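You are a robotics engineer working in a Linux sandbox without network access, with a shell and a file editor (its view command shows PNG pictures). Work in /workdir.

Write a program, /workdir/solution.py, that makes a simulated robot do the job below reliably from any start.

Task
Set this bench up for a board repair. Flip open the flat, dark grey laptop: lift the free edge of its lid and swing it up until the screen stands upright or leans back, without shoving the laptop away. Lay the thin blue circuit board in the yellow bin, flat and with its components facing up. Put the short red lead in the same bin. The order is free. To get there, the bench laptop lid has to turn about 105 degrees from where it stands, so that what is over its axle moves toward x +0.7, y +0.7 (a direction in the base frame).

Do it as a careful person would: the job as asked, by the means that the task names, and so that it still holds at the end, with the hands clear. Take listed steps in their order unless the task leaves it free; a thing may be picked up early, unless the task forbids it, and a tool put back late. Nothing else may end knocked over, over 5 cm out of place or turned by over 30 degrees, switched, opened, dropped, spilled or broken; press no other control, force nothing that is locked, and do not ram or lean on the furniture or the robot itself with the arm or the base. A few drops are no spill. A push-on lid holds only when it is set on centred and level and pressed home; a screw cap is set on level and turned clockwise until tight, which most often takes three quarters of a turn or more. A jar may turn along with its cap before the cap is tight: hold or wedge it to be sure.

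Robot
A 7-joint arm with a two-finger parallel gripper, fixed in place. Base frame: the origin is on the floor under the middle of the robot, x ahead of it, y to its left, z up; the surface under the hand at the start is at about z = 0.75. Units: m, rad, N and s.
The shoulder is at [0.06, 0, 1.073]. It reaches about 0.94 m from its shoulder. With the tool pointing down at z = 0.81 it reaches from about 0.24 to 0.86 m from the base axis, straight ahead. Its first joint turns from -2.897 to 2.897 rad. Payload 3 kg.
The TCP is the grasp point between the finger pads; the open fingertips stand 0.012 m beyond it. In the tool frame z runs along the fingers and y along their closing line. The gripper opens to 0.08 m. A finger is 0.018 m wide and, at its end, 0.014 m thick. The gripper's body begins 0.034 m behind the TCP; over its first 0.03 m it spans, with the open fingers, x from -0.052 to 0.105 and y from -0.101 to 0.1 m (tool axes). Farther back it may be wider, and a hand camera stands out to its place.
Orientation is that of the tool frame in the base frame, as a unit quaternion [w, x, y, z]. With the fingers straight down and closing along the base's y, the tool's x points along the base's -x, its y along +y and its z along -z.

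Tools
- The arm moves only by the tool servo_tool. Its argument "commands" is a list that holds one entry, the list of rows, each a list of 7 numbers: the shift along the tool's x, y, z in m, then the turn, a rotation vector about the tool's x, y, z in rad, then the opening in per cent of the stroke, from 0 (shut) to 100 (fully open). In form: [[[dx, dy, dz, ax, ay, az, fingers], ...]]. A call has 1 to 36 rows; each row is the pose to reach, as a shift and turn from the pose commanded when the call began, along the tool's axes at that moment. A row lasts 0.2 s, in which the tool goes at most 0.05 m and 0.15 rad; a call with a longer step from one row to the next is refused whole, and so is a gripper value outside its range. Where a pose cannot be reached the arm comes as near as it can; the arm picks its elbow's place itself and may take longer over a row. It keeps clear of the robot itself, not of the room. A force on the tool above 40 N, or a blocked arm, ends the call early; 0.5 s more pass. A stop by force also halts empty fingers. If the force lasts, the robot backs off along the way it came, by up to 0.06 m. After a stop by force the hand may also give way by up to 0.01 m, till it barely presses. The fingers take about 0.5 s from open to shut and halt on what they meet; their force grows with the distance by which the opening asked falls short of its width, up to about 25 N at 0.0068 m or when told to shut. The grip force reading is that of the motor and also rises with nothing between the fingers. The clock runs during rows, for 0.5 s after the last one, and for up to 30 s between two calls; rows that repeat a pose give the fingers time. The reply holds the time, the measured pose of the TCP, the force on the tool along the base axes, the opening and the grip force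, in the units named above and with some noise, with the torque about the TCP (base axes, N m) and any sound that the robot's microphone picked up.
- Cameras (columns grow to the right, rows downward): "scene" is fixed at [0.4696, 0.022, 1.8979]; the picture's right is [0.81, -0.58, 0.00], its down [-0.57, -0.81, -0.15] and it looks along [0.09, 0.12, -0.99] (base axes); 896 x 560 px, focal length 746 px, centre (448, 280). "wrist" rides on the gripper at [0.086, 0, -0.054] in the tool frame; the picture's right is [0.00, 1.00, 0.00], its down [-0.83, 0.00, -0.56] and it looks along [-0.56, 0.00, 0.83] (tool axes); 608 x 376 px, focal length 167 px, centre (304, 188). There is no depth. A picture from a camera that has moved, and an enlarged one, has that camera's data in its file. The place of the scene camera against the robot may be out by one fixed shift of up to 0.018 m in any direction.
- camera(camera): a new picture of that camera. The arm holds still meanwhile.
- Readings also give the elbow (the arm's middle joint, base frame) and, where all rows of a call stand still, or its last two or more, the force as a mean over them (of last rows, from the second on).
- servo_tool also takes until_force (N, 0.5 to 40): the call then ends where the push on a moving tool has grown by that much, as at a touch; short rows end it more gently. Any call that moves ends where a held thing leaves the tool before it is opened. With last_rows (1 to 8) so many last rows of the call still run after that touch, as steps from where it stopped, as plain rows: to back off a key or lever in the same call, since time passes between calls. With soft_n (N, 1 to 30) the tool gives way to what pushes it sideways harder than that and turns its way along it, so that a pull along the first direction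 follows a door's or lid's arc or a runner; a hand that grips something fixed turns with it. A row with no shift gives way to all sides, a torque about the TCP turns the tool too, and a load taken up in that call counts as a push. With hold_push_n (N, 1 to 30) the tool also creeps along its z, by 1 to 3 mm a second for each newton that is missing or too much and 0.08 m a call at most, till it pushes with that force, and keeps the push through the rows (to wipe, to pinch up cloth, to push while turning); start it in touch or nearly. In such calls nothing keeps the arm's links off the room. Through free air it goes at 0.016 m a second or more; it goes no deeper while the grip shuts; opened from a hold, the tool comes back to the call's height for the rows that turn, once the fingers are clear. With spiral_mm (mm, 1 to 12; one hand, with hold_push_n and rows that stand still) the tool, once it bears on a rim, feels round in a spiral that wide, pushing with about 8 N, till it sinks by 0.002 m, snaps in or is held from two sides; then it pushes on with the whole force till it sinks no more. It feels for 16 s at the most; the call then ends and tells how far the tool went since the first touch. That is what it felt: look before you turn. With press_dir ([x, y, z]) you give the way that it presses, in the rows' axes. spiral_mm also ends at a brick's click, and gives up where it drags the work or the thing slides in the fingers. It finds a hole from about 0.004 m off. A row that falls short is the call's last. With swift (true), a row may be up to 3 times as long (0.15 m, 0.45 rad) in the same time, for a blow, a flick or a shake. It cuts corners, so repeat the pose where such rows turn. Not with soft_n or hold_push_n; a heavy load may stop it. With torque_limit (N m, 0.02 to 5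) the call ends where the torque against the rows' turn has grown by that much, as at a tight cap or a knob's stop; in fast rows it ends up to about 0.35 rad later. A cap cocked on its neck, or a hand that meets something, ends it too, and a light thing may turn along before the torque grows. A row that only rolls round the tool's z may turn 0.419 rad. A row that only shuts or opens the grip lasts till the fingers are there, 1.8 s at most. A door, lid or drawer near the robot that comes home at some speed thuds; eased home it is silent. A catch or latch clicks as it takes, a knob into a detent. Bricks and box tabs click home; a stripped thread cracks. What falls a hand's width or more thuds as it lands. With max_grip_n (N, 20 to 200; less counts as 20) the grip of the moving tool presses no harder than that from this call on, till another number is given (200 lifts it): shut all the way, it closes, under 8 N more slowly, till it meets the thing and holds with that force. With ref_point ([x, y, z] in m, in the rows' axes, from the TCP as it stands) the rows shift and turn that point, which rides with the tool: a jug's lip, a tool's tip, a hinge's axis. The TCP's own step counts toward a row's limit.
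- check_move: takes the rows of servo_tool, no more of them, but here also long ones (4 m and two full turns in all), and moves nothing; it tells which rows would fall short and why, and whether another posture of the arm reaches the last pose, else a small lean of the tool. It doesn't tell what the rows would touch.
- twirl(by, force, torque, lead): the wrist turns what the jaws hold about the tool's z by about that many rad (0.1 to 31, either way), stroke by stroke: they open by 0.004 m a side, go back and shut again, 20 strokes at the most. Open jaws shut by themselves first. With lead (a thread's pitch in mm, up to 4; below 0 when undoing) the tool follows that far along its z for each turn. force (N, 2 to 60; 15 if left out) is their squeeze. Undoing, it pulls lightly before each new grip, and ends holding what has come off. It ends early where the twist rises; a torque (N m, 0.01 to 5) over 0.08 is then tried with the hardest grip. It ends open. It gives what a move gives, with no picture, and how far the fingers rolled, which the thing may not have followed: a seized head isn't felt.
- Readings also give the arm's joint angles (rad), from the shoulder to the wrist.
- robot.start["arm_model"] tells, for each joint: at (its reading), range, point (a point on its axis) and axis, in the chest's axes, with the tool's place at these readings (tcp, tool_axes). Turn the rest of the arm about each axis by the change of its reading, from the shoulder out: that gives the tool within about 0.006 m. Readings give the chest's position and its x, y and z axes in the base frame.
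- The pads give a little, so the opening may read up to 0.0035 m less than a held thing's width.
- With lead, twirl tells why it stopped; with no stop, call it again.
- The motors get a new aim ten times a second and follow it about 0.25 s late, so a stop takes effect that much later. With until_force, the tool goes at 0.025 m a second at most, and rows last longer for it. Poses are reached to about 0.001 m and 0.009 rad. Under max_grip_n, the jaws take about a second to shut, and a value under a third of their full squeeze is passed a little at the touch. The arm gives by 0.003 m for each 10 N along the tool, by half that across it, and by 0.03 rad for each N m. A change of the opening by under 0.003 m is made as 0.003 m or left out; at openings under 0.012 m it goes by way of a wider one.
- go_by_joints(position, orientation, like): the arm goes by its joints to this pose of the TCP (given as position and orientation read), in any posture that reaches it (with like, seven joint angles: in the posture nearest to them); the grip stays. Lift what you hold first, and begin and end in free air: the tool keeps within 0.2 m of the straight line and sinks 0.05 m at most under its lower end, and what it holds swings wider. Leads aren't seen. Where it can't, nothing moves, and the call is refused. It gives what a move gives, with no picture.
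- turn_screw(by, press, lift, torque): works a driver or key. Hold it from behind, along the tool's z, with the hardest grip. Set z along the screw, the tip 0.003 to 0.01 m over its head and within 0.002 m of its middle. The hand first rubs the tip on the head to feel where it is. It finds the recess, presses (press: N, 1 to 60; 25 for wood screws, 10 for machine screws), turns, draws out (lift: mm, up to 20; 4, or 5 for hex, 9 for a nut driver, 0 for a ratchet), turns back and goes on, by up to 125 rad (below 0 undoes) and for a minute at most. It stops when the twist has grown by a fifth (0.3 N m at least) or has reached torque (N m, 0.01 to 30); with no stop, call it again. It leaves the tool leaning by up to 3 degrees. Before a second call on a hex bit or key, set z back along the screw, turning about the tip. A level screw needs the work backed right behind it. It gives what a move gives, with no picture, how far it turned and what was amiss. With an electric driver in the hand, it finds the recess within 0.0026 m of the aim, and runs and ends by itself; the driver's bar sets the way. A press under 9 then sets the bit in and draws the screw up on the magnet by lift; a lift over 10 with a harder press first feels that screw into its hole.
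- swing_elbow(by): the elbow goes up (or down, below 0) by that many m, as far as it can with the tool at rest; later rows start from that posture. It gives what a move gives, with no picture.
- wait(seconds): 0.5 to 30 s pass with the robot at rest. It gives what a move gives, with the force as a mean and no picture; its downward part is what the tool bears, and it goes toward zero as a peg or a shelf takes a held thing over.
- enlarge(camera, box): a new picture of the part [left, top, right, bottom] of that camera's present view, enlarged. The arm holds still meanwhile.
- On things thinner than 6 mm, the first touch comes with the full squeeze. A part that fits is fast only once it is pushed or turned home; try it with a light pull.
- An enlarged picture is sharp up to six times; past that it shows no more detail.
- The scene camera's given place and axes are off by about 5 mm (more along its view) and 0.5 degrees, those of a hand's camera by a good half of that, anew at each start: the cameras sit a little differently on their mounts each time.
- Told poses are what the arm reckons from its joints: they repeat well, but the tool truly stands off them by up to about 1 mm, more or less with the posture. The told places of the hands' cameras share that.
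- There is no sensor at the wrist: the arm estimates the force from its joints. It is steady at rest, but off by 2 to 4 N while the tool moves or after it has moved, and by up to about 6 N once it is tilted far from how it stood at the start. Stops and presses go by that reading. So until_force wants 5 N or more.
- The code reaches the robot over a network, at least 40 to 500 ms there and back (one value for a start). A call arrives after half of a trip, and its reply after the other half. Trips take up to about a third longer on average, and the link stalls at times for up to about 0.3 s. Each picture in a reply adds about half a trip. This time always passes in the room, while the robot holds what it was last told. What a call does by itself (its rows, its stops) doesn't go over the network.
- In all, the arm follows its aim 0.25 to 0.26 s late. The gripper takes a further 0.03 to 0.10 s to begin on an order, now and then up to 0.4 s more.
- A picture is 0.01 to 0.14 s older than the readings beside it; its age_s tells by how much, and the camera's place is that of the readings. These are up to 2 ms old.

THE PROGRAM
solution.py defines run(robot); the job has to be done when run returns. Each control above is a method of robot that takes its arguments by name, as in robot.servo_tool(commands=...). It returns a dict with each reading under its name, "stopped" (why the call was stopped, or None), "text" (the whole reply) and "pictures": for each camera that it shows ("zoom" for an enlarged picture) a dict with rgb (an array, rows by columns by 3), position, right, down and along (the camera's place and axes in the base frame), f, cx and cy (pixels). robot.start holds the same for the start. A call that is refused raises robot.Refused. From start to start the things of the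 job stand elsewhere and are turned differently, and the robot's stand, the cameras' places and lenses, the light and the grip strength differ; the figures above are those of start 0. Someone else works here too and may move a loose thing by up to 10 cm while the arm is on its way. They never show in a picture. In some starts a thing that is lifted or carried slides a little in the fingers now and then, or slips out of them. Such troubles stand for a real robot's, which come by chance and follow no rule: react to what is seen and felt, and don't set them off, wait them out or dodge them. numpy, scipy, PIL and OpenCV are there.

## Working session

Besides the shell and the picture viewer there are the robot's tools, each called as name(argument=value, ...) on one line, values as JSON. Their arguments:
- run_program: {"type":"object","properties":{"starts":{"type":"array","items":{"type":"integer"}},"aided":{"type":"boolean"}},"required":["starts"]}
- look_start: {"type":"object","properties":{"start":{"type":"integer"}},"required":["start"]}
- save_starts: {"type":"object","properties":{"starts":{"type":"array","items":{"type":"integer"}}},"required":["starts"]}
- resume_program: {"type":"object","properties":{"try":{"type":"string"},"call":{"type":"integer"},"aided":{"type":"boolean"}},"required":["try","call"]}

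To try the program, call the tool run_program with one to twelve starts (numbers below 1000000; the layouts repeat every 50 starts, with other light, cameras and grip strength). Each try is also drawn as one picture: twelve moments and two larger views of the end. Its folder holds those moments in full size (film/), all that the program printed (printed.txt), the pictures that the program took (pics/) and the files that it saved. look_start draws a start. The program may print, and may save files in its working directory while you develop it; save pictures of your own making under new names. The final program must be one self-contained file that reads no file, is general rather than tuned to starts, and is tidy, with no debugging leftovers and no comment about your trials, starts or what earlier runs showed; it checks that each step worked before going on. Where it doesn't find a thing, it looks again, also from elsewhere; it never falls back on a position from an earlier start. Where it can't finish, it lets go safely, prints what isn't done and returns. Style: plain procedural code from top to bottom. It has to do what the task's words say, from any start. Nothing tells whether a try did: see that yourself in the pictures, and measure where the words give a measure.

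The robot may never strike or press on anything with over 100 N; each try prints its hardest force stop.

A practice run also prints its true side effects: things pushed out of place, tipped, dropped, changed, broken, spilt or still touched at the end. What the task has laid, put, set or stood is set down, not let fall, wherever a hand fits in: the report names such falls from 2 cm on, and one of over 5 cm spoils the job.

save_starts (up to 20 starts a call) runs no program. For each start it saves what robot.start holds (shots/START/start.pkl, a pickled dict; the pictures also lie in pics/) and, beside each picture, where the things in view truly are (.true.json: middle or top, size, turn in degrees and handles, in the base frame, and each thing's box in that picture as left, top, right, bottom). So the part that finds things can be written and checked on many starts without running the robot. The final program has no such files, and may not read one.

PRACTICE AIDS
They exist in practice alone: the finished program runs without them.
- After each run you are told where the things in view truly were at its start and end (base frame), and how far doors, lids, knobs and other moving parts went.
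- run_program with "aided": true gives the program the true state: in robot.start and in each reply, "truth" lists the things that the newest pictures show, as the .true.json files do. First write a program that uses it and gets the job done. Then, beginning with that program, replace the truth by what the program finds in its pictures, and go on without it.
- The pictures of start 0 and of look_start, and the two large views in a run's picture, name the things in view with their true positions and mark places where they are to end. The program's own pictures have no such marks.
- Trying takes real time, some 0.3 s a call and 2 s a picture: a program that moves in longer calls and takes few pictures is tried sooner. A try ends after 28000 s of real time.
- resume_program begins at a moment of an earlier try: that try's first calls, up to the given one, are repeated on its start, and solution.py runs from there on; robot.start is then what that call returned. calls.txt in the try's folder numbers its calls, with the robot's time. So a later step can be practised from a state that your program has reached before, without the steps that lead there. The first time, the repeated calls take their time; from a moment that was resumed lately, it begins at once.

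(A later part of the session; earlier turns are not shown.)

View /workdir/pics/a.png

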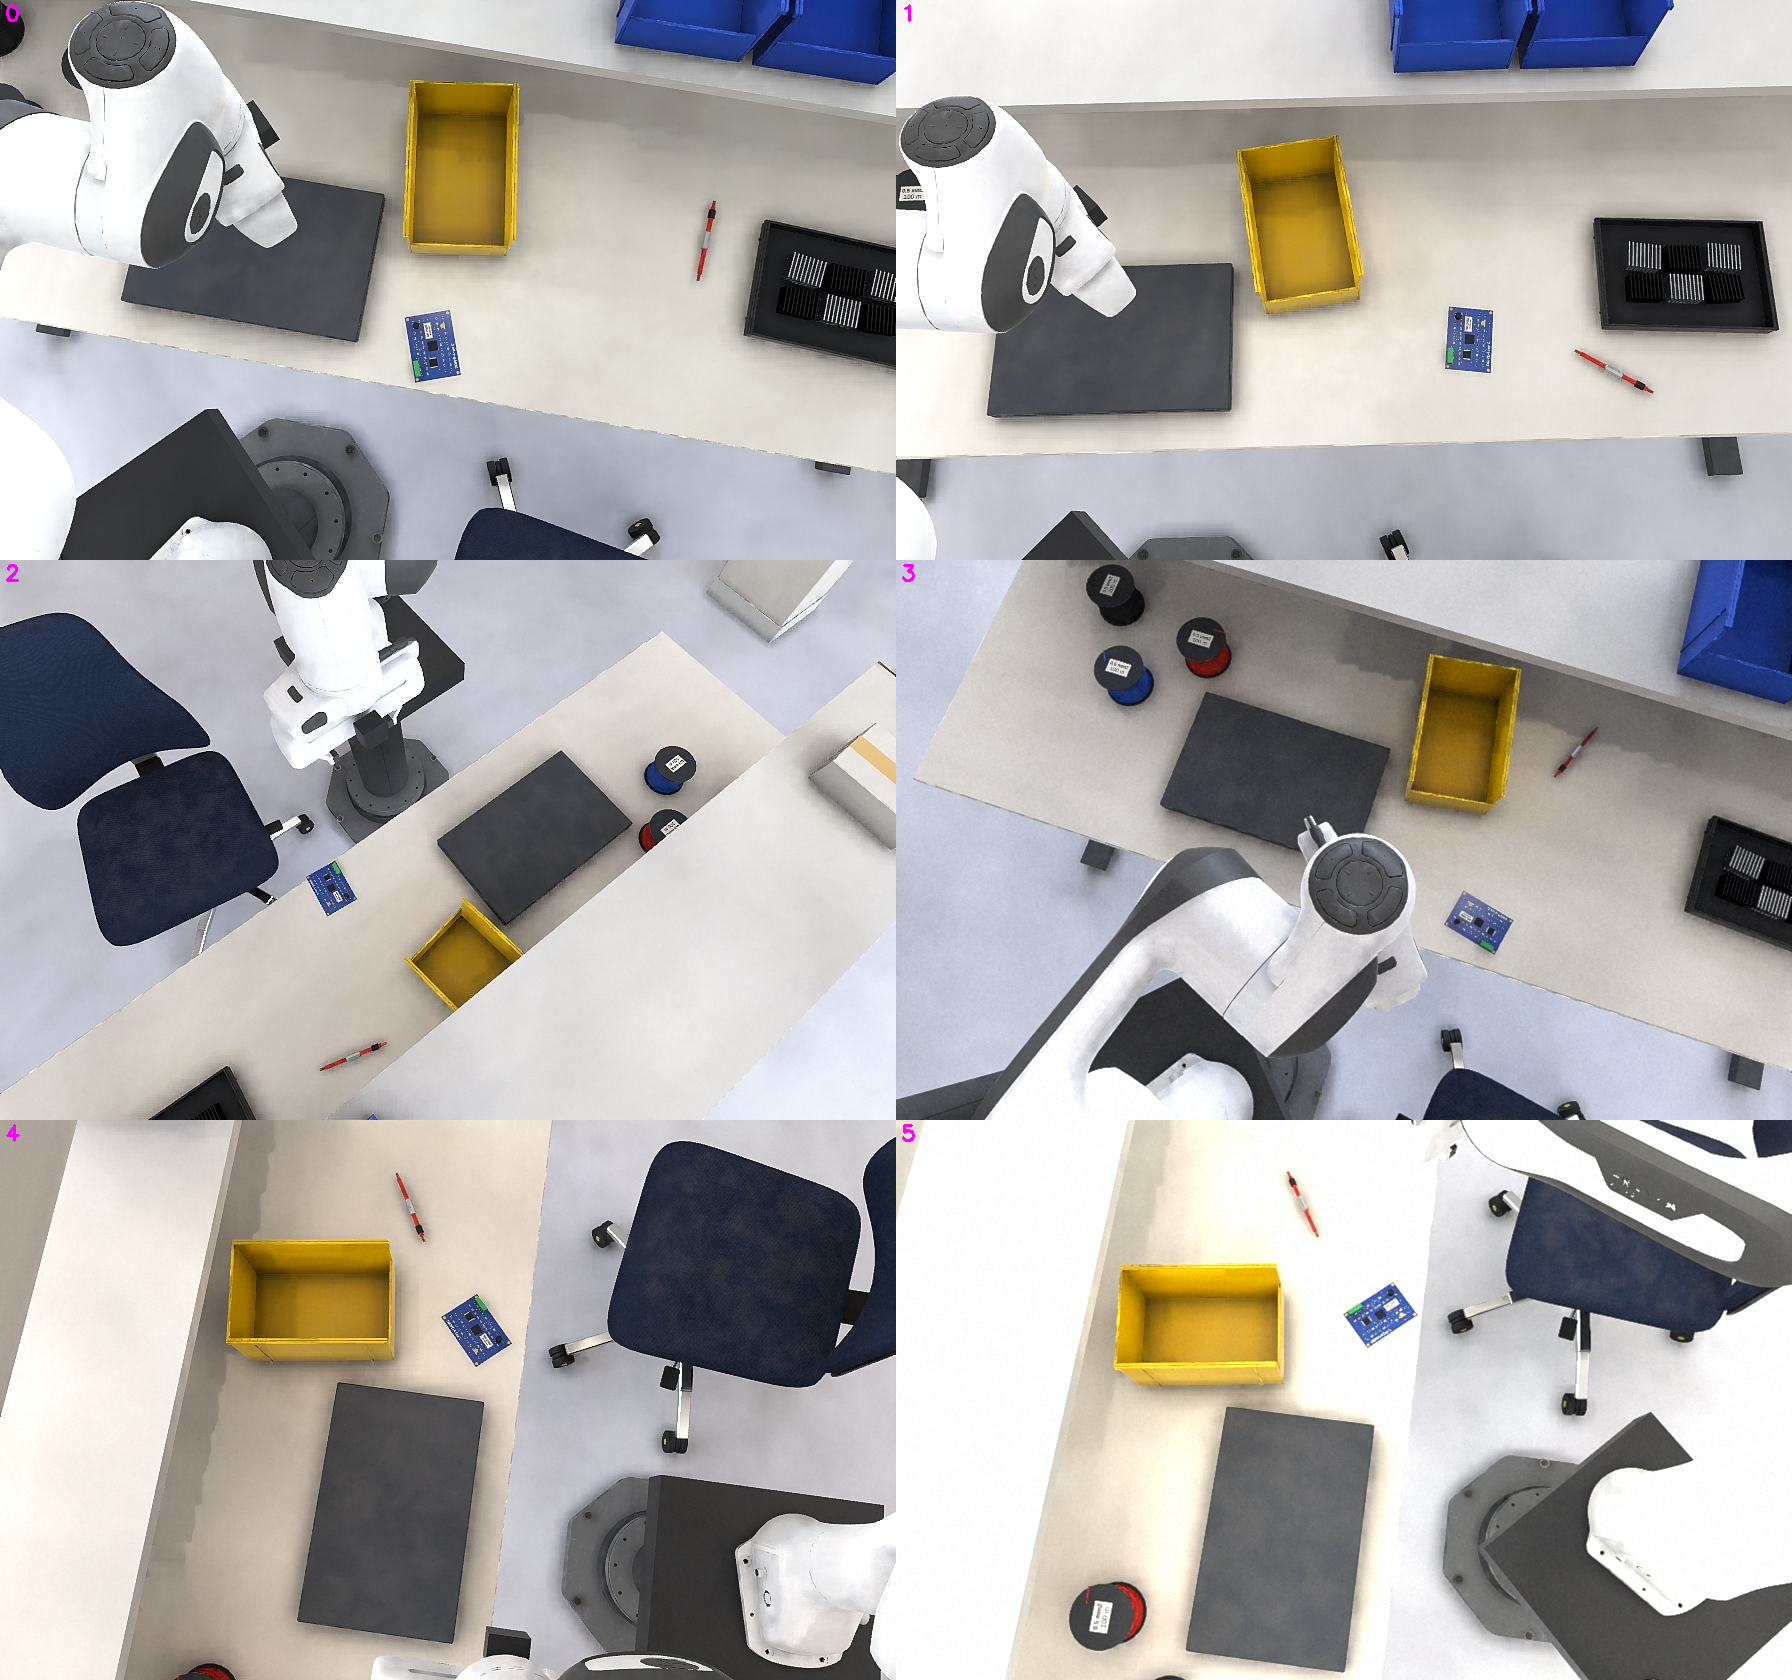

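View /workdir/pics/b.png

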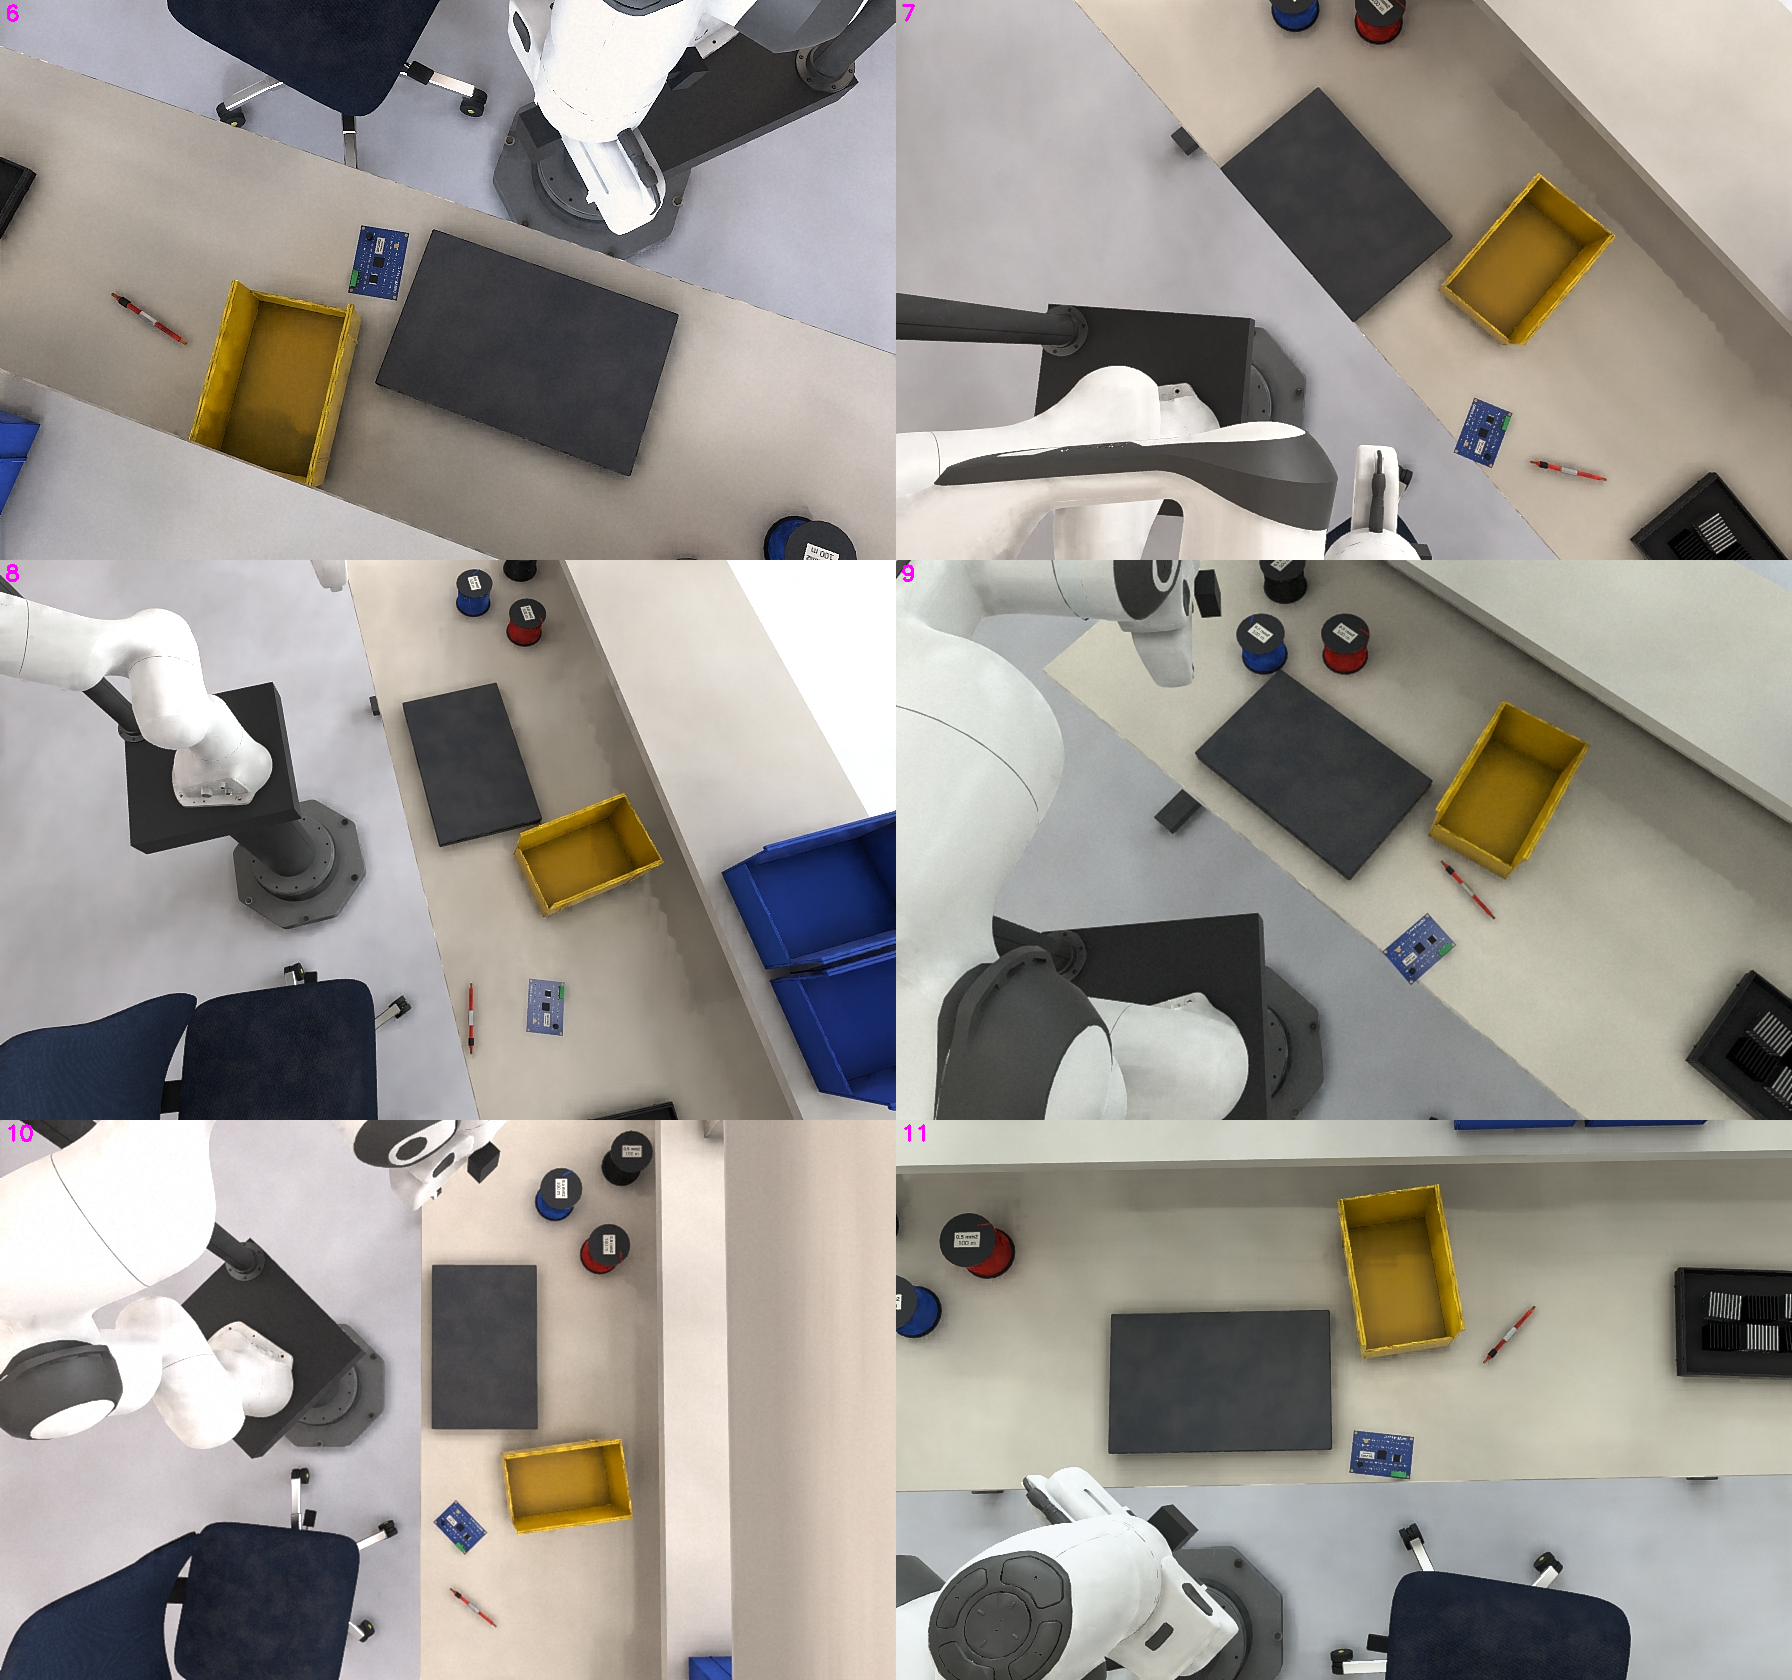

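View /workdir/pics/c.png

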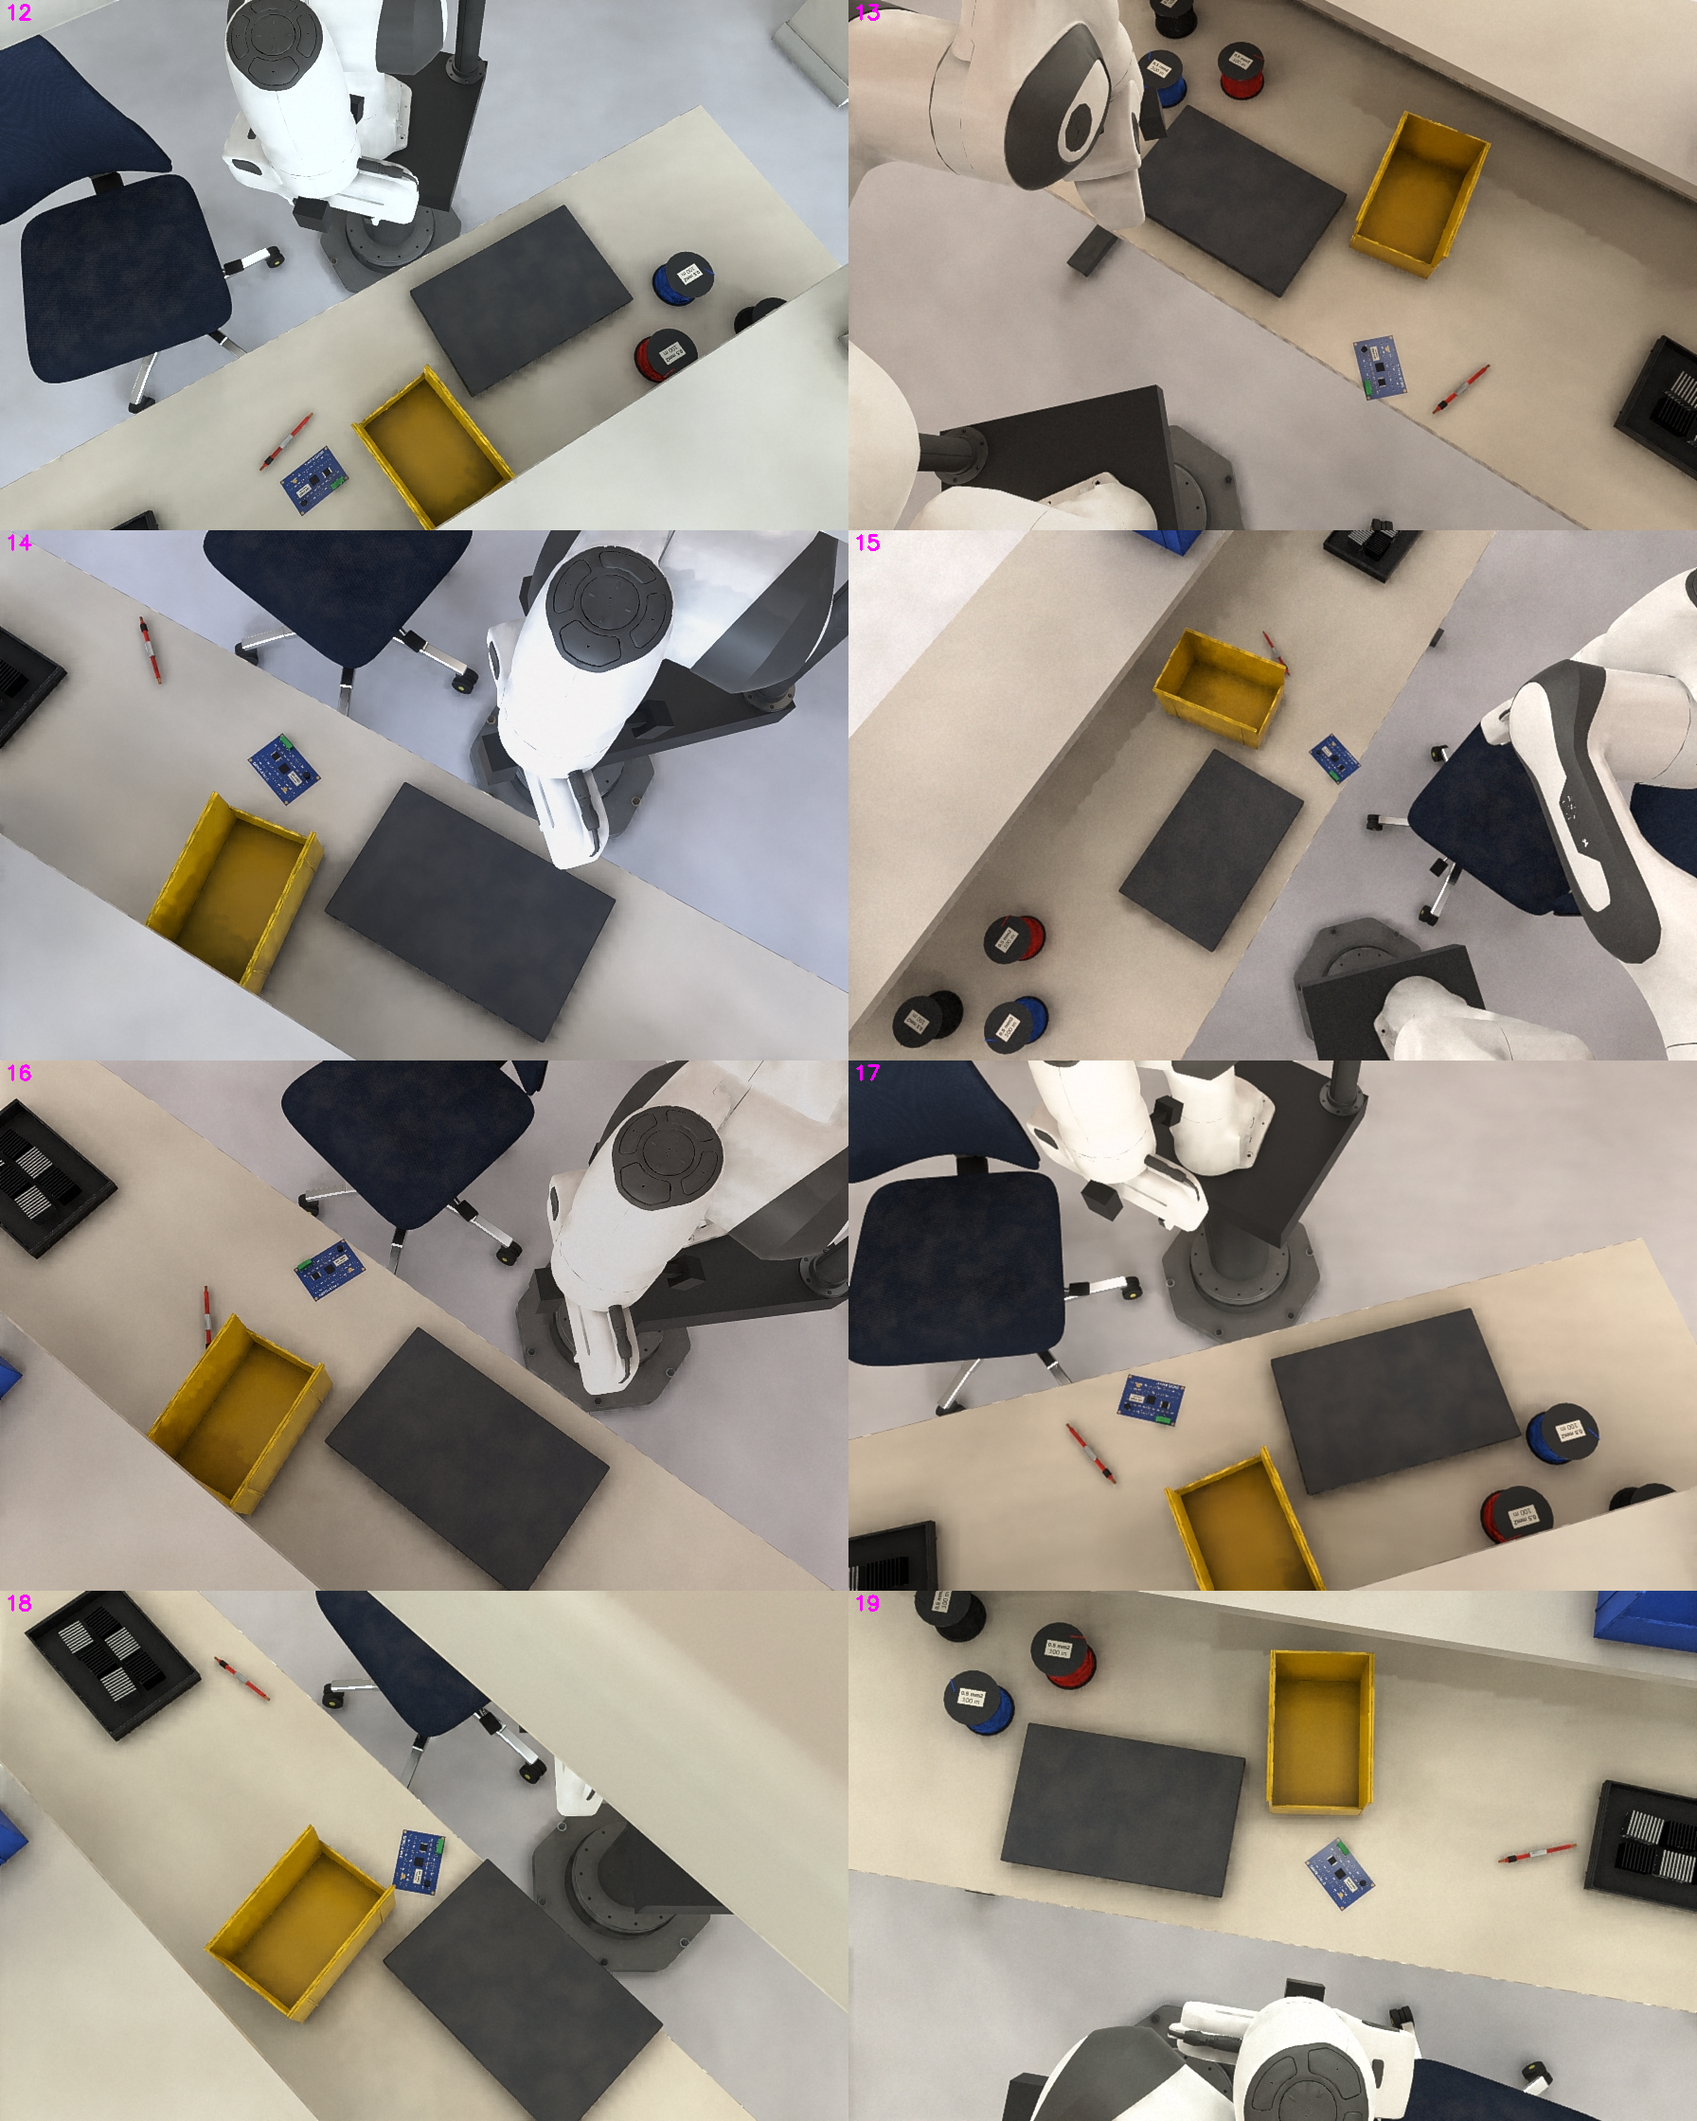

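View /workdir/pics/w.png

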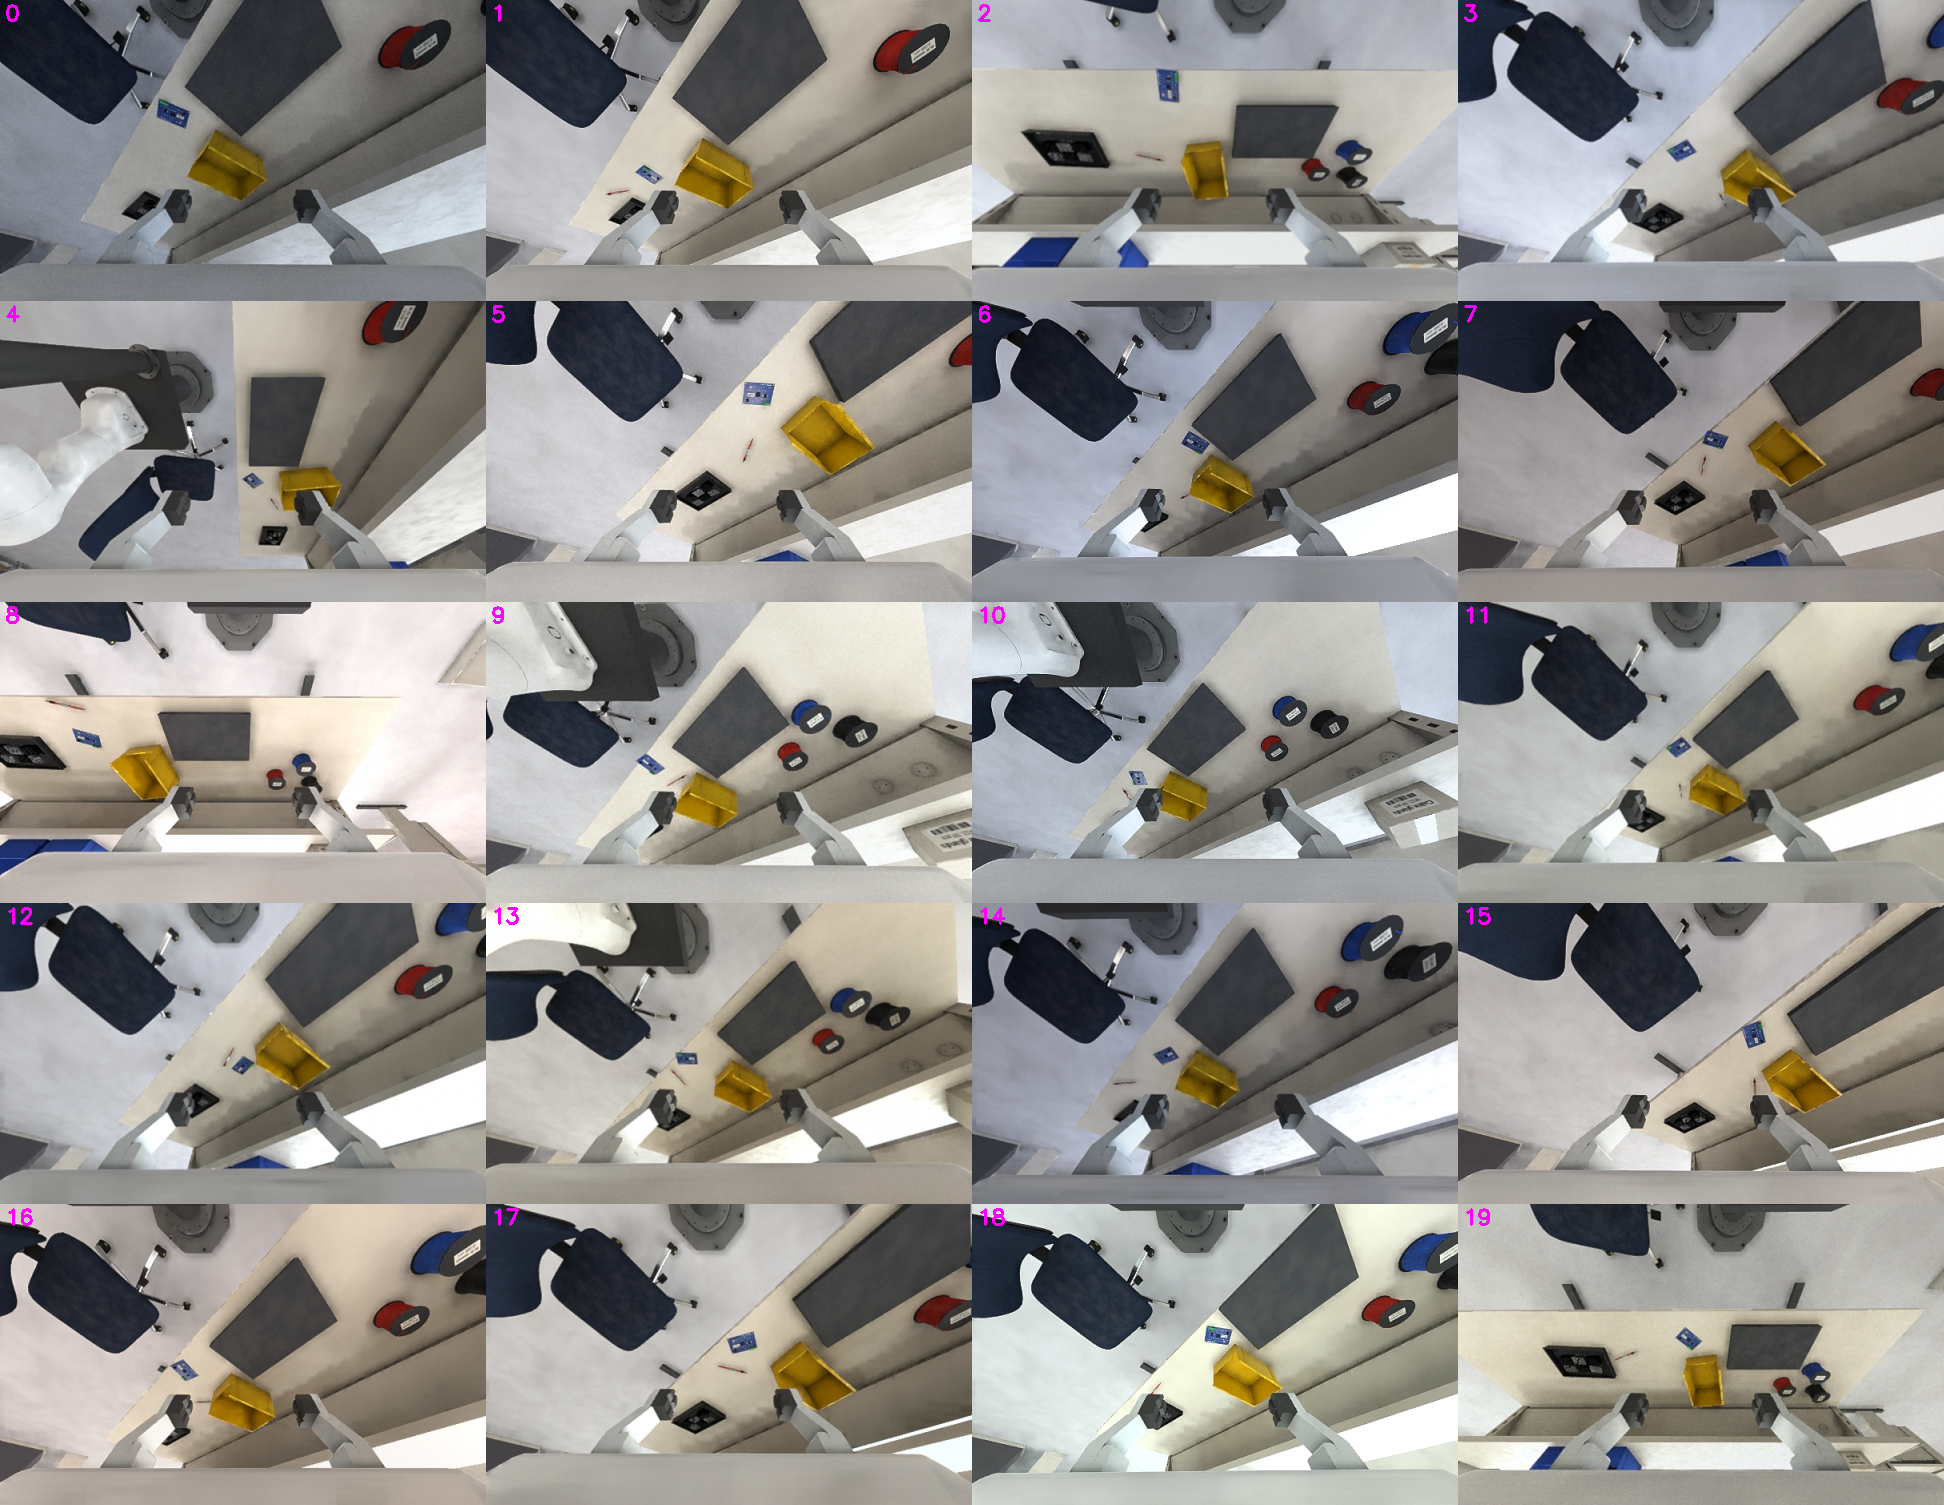

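```bash
cd /workdir; cat > lib0.py <<'E'
import numpy as np, cv2, pickle
from scipy.spatial.transform import Rotation as Rot
S={}
def note(r):
    S['r']=r
    if 'position' in r:
        S['p']=np.array(r['position']); w,x,y,z=r['orientation']; S['R']=Rot.from_quat([x,y,z,w]).as_matrix()
    for t in r.get('truth',[]) or []:
        S.setdefault('T',{})[t['name']]=t
    return r
def frame(z,x):
    z=np.array(z,float); z/=np.linalg.norm(z); x=np.array(x,float); x-=z*(x@z); x/=np.linalg.norm(x)
    return np.column_stack([x,np.cross(z,x),z])
def rows_for(way,grip,step=0.04,turn=0.13):
    p0,R0=S['p'],S['R']; rows=[]; pa,Ra=p0,R0
    for p,R in way:
        p=np.array(p,float); rv=Rot.from_matrix(Ra.T@R).as_rotvec()
        n=max(1,int(np.ceil(max(np.linalg.norm(p-pa)/step,np.linalg.norm(rv)/turn))))
        for i in range(1,n+1):
            rows.append((pa+(p-pa)*i/n,Ra@Rot.from_rotvec(rv*i/n).as_matrix()))
        pa,Ra=p,R
    return rows
def go(robot,way,grip,step=0.04,turn=0.13,tag='',**kw):
    poses=rows_for(way,grip,step,turn)
    while poses:
        part,poses=poses[:20],poses[20:]
        p0,R0=S['p'],S['R']
        rows=[[*map(float,R0.T@(p-p0)),*map(float,Rot.from_matrix(R0.T@R).as_rotvec()),grip] for p,R in part]
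        r=note(robot.servo_tool(commands=[rows],**kw))
        if r['stopped']: break
    print(tag,'t',r['time_s'],'p',S['p'],'err',np.round(S['p']-way[-1][0],4),'ang',round(Rot.from_matrix(S['R'].T@way[-1][1]).magnitude(),3),'F',r['contact_force'],'op',r['opening'],r['gripper_force'],'stop',r['stopped'])
    return r
E
cat > body.py <<'E'
def run(robot):
    note(robot.start); T=S['T']
    print(T)
    lid=T['bench laptop lid']; h=np.array(lid['handles'][0]); pv=np.array(lid['pivot']); u=pv-h; u[2]=0; u/=np.linalg.norm(u); v=np.array([-u[1],u[0],0]); up=np.array([0,0,1.])
    r=go(robot,[(h-0.02*u+0.15*up,frame(-up,-u))],100)
    print(r['text']); print(r.keys(), r['pictures'].keys())
    go(robot,[(h-0.02*u+0.02*up,frame(-up,-u))],100)
    go(robot,[(h-0.03*u+0.02*up,frame(-up+0.4*u,-u))],100)
    go(robot,[(h-0.03*u+0.02*up+0.18*v,frame(-up+0.4*u,-u))],100)
    robot.enlarge(camera='wrist',box=[204,100,404,250])
    go(robot,[(h-0.03*u+0.08*up+0.18*v,frame(-up,-u))],100)
    go(robot,[(h+0.04*up+0.21*v,frame(-up,v))],100)
    go(robot,[(h+0.01*up+0.21*v,frame(-up-0.35*v,v))],100)
    robot.enlarge(camera='wrist',box=[204,150,404,300])
    go(robot,[(h+0.15*up+0.1*v,frame(-up,-u))],100)
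    b=np.array(T['motor driver board']['centre'])
    go(robot,[(b+0.15*up,frame(-up,-u))],100)
    go(robot,[(b+0.05*up,frame(-up,-u))],100)
    robot.enlarge(camera='wrist',box=[154,50,454,250])
    go(robot,[(b+0.03*up-0.1*u,frame(-up+0.6*u,-u))],100)
    go(robot,[(b+0.005*up-0.1*u,frame(-up+0.6*u,-u))],100)
    robot.enlarge(camera='wrist',box=[244,190,364,290])
    c=np.array(T['yellow parts bin 901']['top'])
    go(robot,[(b+0.15*up-0.1*u,frame(-up,-u))],100)
    go(robot,[(c+0.2*up-0.2*u,frame(-up,-u))],100)
    go(robot,[(c+0.2*up-0.05*u,frame(-up,-u))],100)
    go(robot,[(c+0.17*up-0.05*u-0.2*v,frame(-up,-v))],100)
    P=np.array([0.55,-0.3,1.2])
    for R in (frame(-up,-u),frame(-v,-up),frame(-v,u),frame(-v,up)):
        go(robot,[(P,R)],100)
    r=robot.check_move(commands=[[[0,0,1.0,0,0,0,100]]]); print(r)
E
cat lib0.py body.py > solution.py
```

```text
(no output)
```

run_program(starts=[2], aided=true)

```text
start 2: the program ran to its end; ended at 47 s after 25 calls; force stops 1, the hardest at 44 N; side effects: none; picture: runs/002_start2/film.png
truly, at the start (base frame, m): bench laptop lid middle [0.624, 0.04, 0.774], turned to -0.0 degrees (shut 0.0, open 125.0); motor driver board middle [0.45, -0.375, 0.756], turned -6.0 degrees; yellow parts bin 901 top [0.784, -0.25, 0.754], turned -82.0 degrees; red spliced lead middle [0.75, -0.522, 0.755], turned -107.0 degrees
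truly, at the end (base frame, m): bench laptop lid middle [0.624, 0.04, 0.774], turned to -0.0 degrees (shut 0.0, open 125.0); motor driver board middle [0.45, -0.375, 0.756], turned -6.0 degrees; yellow parts bin 901 top [0.784, -0.25, 0.754], turned -82.0 degrees; red spliced lead middle [0.75, -0.522, 0.755], turned -107.0 degrees
truly, parts that move: bench laptop lid turns from 0 (shut) to 125 (open) degrees: -0 at the start, -0 to -0 on the way, -0 at the end
056] err [-0.0008  0.0004 -0.0004] ang 0.008 F [-0.7, 2.1, 0.3] op 0.08 0.1 stop None
 t 22.1 p [ 0.4494 -0.3758  0.8052] err [-0.0006 -0.0008 -0.0008] ang 0.006 F [-1.0, -0.1, -0.5] op 0.08 0.1 stop None
 t 24.1 p [ 0.3505 -0.3749  0.7871] err [0.0005 0.0001 0.0011] ang 0.008 F [-1.1, 3.0, -0.3] op 0.08 0.1 stop None
 t 25.0 p [ 0.3494 -0.3756  0.7604] err [-0.0006 -0.0006 -0.0006] ang 0.003 F [-1.8, 0.8, -1.1] op 0.08 0.1 stop None
 t 27.1 p [ 0.3502 -0.3741  0.9068] err [0.0002 0.0009 0.0008] ang 0.005 F [-0.3, 1.9, -1.0] op 0.08 0.1 stop None
 t 29.9 p [ 0.5841 -0.252   0.954 ] err [ 0.0001 -0.002   0.    ] ang 0.004 F [-0.2, 0.5, -1.6] op 0.08 0.0 stop None
 t 31.6 p [ 0.7334 -0.2502  0.9541] err [-0.0006 -0.0002  0.0001] ang 0.004 F [0.7, 1.5, 0.0] op 0.08 0.0 stop None
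 t 33.8 p [ 0.7332 -0.338   0.9405] err [-0.0008  0.112   0.0165] ang 0.886 F [-0.8, 1.6, 0.3] op 0.08 0.0 stop stopped in row 8: the force on the tool passed its limit at 44 N (the readings are from after the stop); the commanded pose is now the measured one
 t 36.8 p [ 0.5515 -0.301   1.2013] err [ 0.0015 -0.001   0.0013] ang 0.009 F [-0.2, 1.1, -0.1] op 0.08 0.1 stop None
 t 42.9 p [ 0.5496 -0.3006  1.1998] err [-0.0004 -0.0006 -0.0002] ang 0.003 F [0.1, -2.6, -2.6] op 0.08 0.0 stop None
 t 45.8 p [ 0.5498 -0.3005  1.2006] err [-0.0002 -0.0005  0.0006] ang 0.35 F [-0.2, -2.1, -1.3] op 0.08 0.1 stop None
 t 46.7 p [ 0.549  -0.3013  1.2019] err [-0.001  -0.0013  0.0019] ang 1.897 F [0.7, -4.1, -3.1] op 0.08 0.1 stop None
{'stopped': None, 'text': 'would fall short: row 1 (row 1: joint 1, 7 at its end (1 is at the shoulder); short by 0.724 m and 0.0 rad; no clear posture reaches the last pose from here)', 'would fall short': 'row 1 (row 1: joint 1, 7 at its end (1 is at the shoulder); short by 0.724 m and 0.0 rad; no clear posture reaches the last pose from here)', 'truth': [{'name': 'bench laptop lid', 'centre': [0.624, 0.04, 0.774], 'handles': [[0.514, 0.04, 0.774]], 'moves': 'turns', 'axis': [0.0, 1.0, 0.0], 'pivot': [0.739, 0.04, 0.772], 'now': -0.0, 'shut_open': [0.0, 125.0]}, {'name': 'motor driver board', 'centre': [0.45, -0.375, 0.756], 'size': [0.1, 0.07, 0.013], 'yaw': -6.0, 'tilt': 0, 'foot_top_z': [0.75, 0.763]}, {'name': 'yellow parts bin 901', 'top': [0.784, -0.25, 0.754], 'size': [0.136, 0.216], 'yaw': -82.0}, {'name': 'red spliced lead', 'centre': [0.75, -0.522, 0.755], 'size': [0.13, 0.01, 0.01], 'yaw': -107.0, 'tilt': 0, 'foot_top_z': [0.75, 0.76]}], 'pictures': {}}
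```

```bash
cd /workdir; ls runs/002_start2 runs/002_start2/*/; cat runs/002_start2/printed.txt | cut -c1-300; cat runs/002_start2/calls.txt | cut -c1-200
```

```text
runs/002_start2:
calls.txt
film
film.png
pics
printed.txt
solution.py

runs/002_start2/film/:
00_0s.png
01_6s.png
02_6s.png
03_12s.png
04_21s.png
05_21s.png
06_27s.png
07_27s.png
08_34s.png
09_43s.png
10_43s.png
11_47s.png

runs/002_start2/pics/:
000_scene.json
000_scene.png
000_wrist.json
000_wrist.png
006_zoom.json
006_zoom.png
011_zoom.json
011_zoom.png
016_zoom.json
016_zoom.png
019_zoom.json
019_zoom.png
{'bench laptop lid': {'name': 'bench laptop lid', 'centre': [0.624, 0.04, 0.774], 'handles': [[0.514, 0.04, 0.774]], 'moves': 'turns', 'axis': [0.0, 1.0, 0.0], 'pivot': [0.739, 0.04, 0.772], 'now': -0.0, 'shut_open': [0.0, 125.0]}, 'motor driver board': {'name': 'motor driver board', 'centre': [0.45
 t 2.6 p [0.4937 0.0404 0.9238] err [-0.0003  0.0004 -0.0002] ang 0.003 F [-0.9, 1.5, 1.2] op 0.08 0.1 stop None
time_s: 2.6
position: [0.4937, 0.0404, 0.9238]
orientation: [0.001, 0.0, 1.0, -0.001]
contact_force: [-0.9, 1.5, 1.2]
torque: [-0.1, -0.06, 0.17]
opening: 0.08
gripper_force: 0.1
joint angles: [0.028, -0.08, 0.065, 2.601, 0.005, 0.621, 0.089]
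elbow: [0.1159, 0.0075, 1.395]
joints allow a turn about the tool's z of: [1.92, -3.665]
chest position: [-0.0001, -0.0, 1.073]
chest axes: [[1.0, 0.0, 0.0001], [0.0, 1.0, 0.0], [-0.0001, 0.0, 1.0]]
dict_keys(['stopped', 'text', 'time_s', 'position', 'orientation', 'contact_force', 'torque', 'opening', 'gripper_force', 'joint angles', 'elbow', "joints allow a turn about the tool's z of", 'chest position', 'chest axes', 'truth', 'pictures']) dict_keys([])
 t 4.2 p [0.4939 0.0399 0.7937] err [-0.0001 -0.0001 -0.0003] ang 0.0 F [-0.5, 1.1, 0.5] op 0.08 0.2 stop None
 t 5.6 p [0.4837 0.0407 0.7942] err [-0.0003  0.0007  0.0002] ang 0.007 F [0.0, 1.0, -0.9] op 0.08 0.1 stop None
 t 7.3 p [0.4854 0.2187 0.7947] err [ 0.0014 -0.0013  0.0007] ang 0.01 F [-1.5, 1.1, -0.4] op 0.08 0.0 stop None
 t 8.9 p [0.4836 0.22   0.8536] err [-0.0004  0.     -0.0004] ang 0.005 F [0.8, 1.5, -1.7] op 0.08 0.1 stop None
 t 12.4 p [0.5138 0.2507 0.8141] err [-0.0002  0.0007  0.0001] ang 0.004 F [-0.5, 0.7, 0.0] op 0.08 0.1 stop None
 t 13.7 p [0.5148 0.2493 0.7844] err [ 0.0008 -0.0007  0.0004] ang 0.002 F [-1.3, 1.4, -1.1] op 0.08 0.1 stop None
 t 17.3 p [0.5146 0.1405 0.9229] err [ 0.0006  0.0005 -0.0011] ang 0.007 F [-2.6, 0.5, -1.2] op 0.08 0.2 stop None
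 t 20.7 p [ 0.4492 -0.3746  0.9056] err [-0.0008  0.0004 -0.0004] ang 0.008 F [-0.7, 2.1, 0.3] op 0.08 0.1 stop None
 t 22.1 p [ 0.4494 -0.3758  0.8052] err [-0.0006 -0.0008 -0.0008] ang 0.006 F [-1.0, -0.1, -0.5] op 0.08 0.1 stop None
 t 24.1 p [ 0.3505 -0.3749  0.7871] err [0.0005 0.0001 0.0011] ang 0.008 F [-1.1, 3.0, -0.3] op 0.08 0.1 stop None
 t 25.0 p [ 0.3494 -0.3756  0.7604] err [-0.0006 -0.0006 -0.0006] ang 0.003 F [-1.8, 0.8, -1.1] op 0.08 0.1 stop None
 t 27.1 p [ 0.3502 -0.3741  0.9068] err [0.0002 0.0009 0.0008] ang 0.005 F [-0.3, 1.9, -1.0] op 0.08 0.1 stop None
 t 29.9 p [ 0.5841 -0.252   0.954 ] err [ 0.0001 -0.002   0.    ] ang 0.004 F [-0.2, 0.5, -1.6] op 0.08 0.0 stop None
 t 31.6 p [ 0.7334 -0.2502  0.9541] err [-0.0006 -0.0002  0.0001] ang 0.004 F [0.7, 1.5, 0.0] op 0.08 0.0 stop None
 t 33.8 p [ 0.7332 -0.338   0.9405] err [-0.0008  0.112   0.0165] ang 0.886 F [-0.8, 1.6, 0.3] op 0.08 0.0 stop stopped in row 8: the force on the tool passed its limit at 44 N (the readings are from after the stop); the commanded pose is now the measured one
 t 36.8 p [ 0.5515 -0.301   1.2013] err [ 0.0015 -0.001   0.0013] ang 0.009 F [-0.2, 1.1, -0.1] op 0.08 0.1 stop None
 t 42.9 p [ 0.5496 -0.3006  1.1998] err [-0.0004 -0.0006 -0.0002] ang 0.003 F [0.1, -2.6, -2.6] op 0.08 0.0 stop None
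 t 45.8 p [ 0.5498 -0.3005  1.2006] err [-0.0002 -0.0005  0.0006] ang 0.35 F [-0.2, -2.1, -1.3] op 0.08 0.1 stop None
 t 46.7 p [ 0.549  -0.3013  1.2019] err [-0.001  -0.0013  0.0019] ang 1.897 F [0.7, -4.1, -3.1] op 0.08 0.1 stop None
{'stopped': None, 'text': 'would fall short: row 1 (row 1: joint 1, 7 at its end (1 is at the shoulder); short by 0.724 m and 0.0 rad; no clear posture reaches the last pose from here)', 'would fall short': 'row 1 (row 1: joint 1, 7 at its end (1 is at the shoulder); short by 0.724 m and 0.0 rad; no
1 2.6 s servo_tool
2 4.2 s servo_tool
3 5.6 s servo_tool
4 7.3 s servo_tool
5 7.5 s enlarge
6 8.9 s servo_tool
7 12.4 s servo_tool
8 13.7 s servo_tool
9 13.9 s enlarge
10 17.3 s servo_tool
11 20.7 s servo_tool
12 22.1 s servo_tool
13 22.3 s enlarge
14 24.1 s servo_tool
15 25.0 s servo_tool
16 25.2 s enlarge
17 27.1 s servo_tool
18 29.9 s servo_tool
19 31.6 s servo_tool
20 33.8 s servo_tool
21 36.8 s servo_tool
22 42.9 s servo_tool
23 45.8 s servo_tool
24 46.7 s servo_tool
25 47.0 s check_move
```

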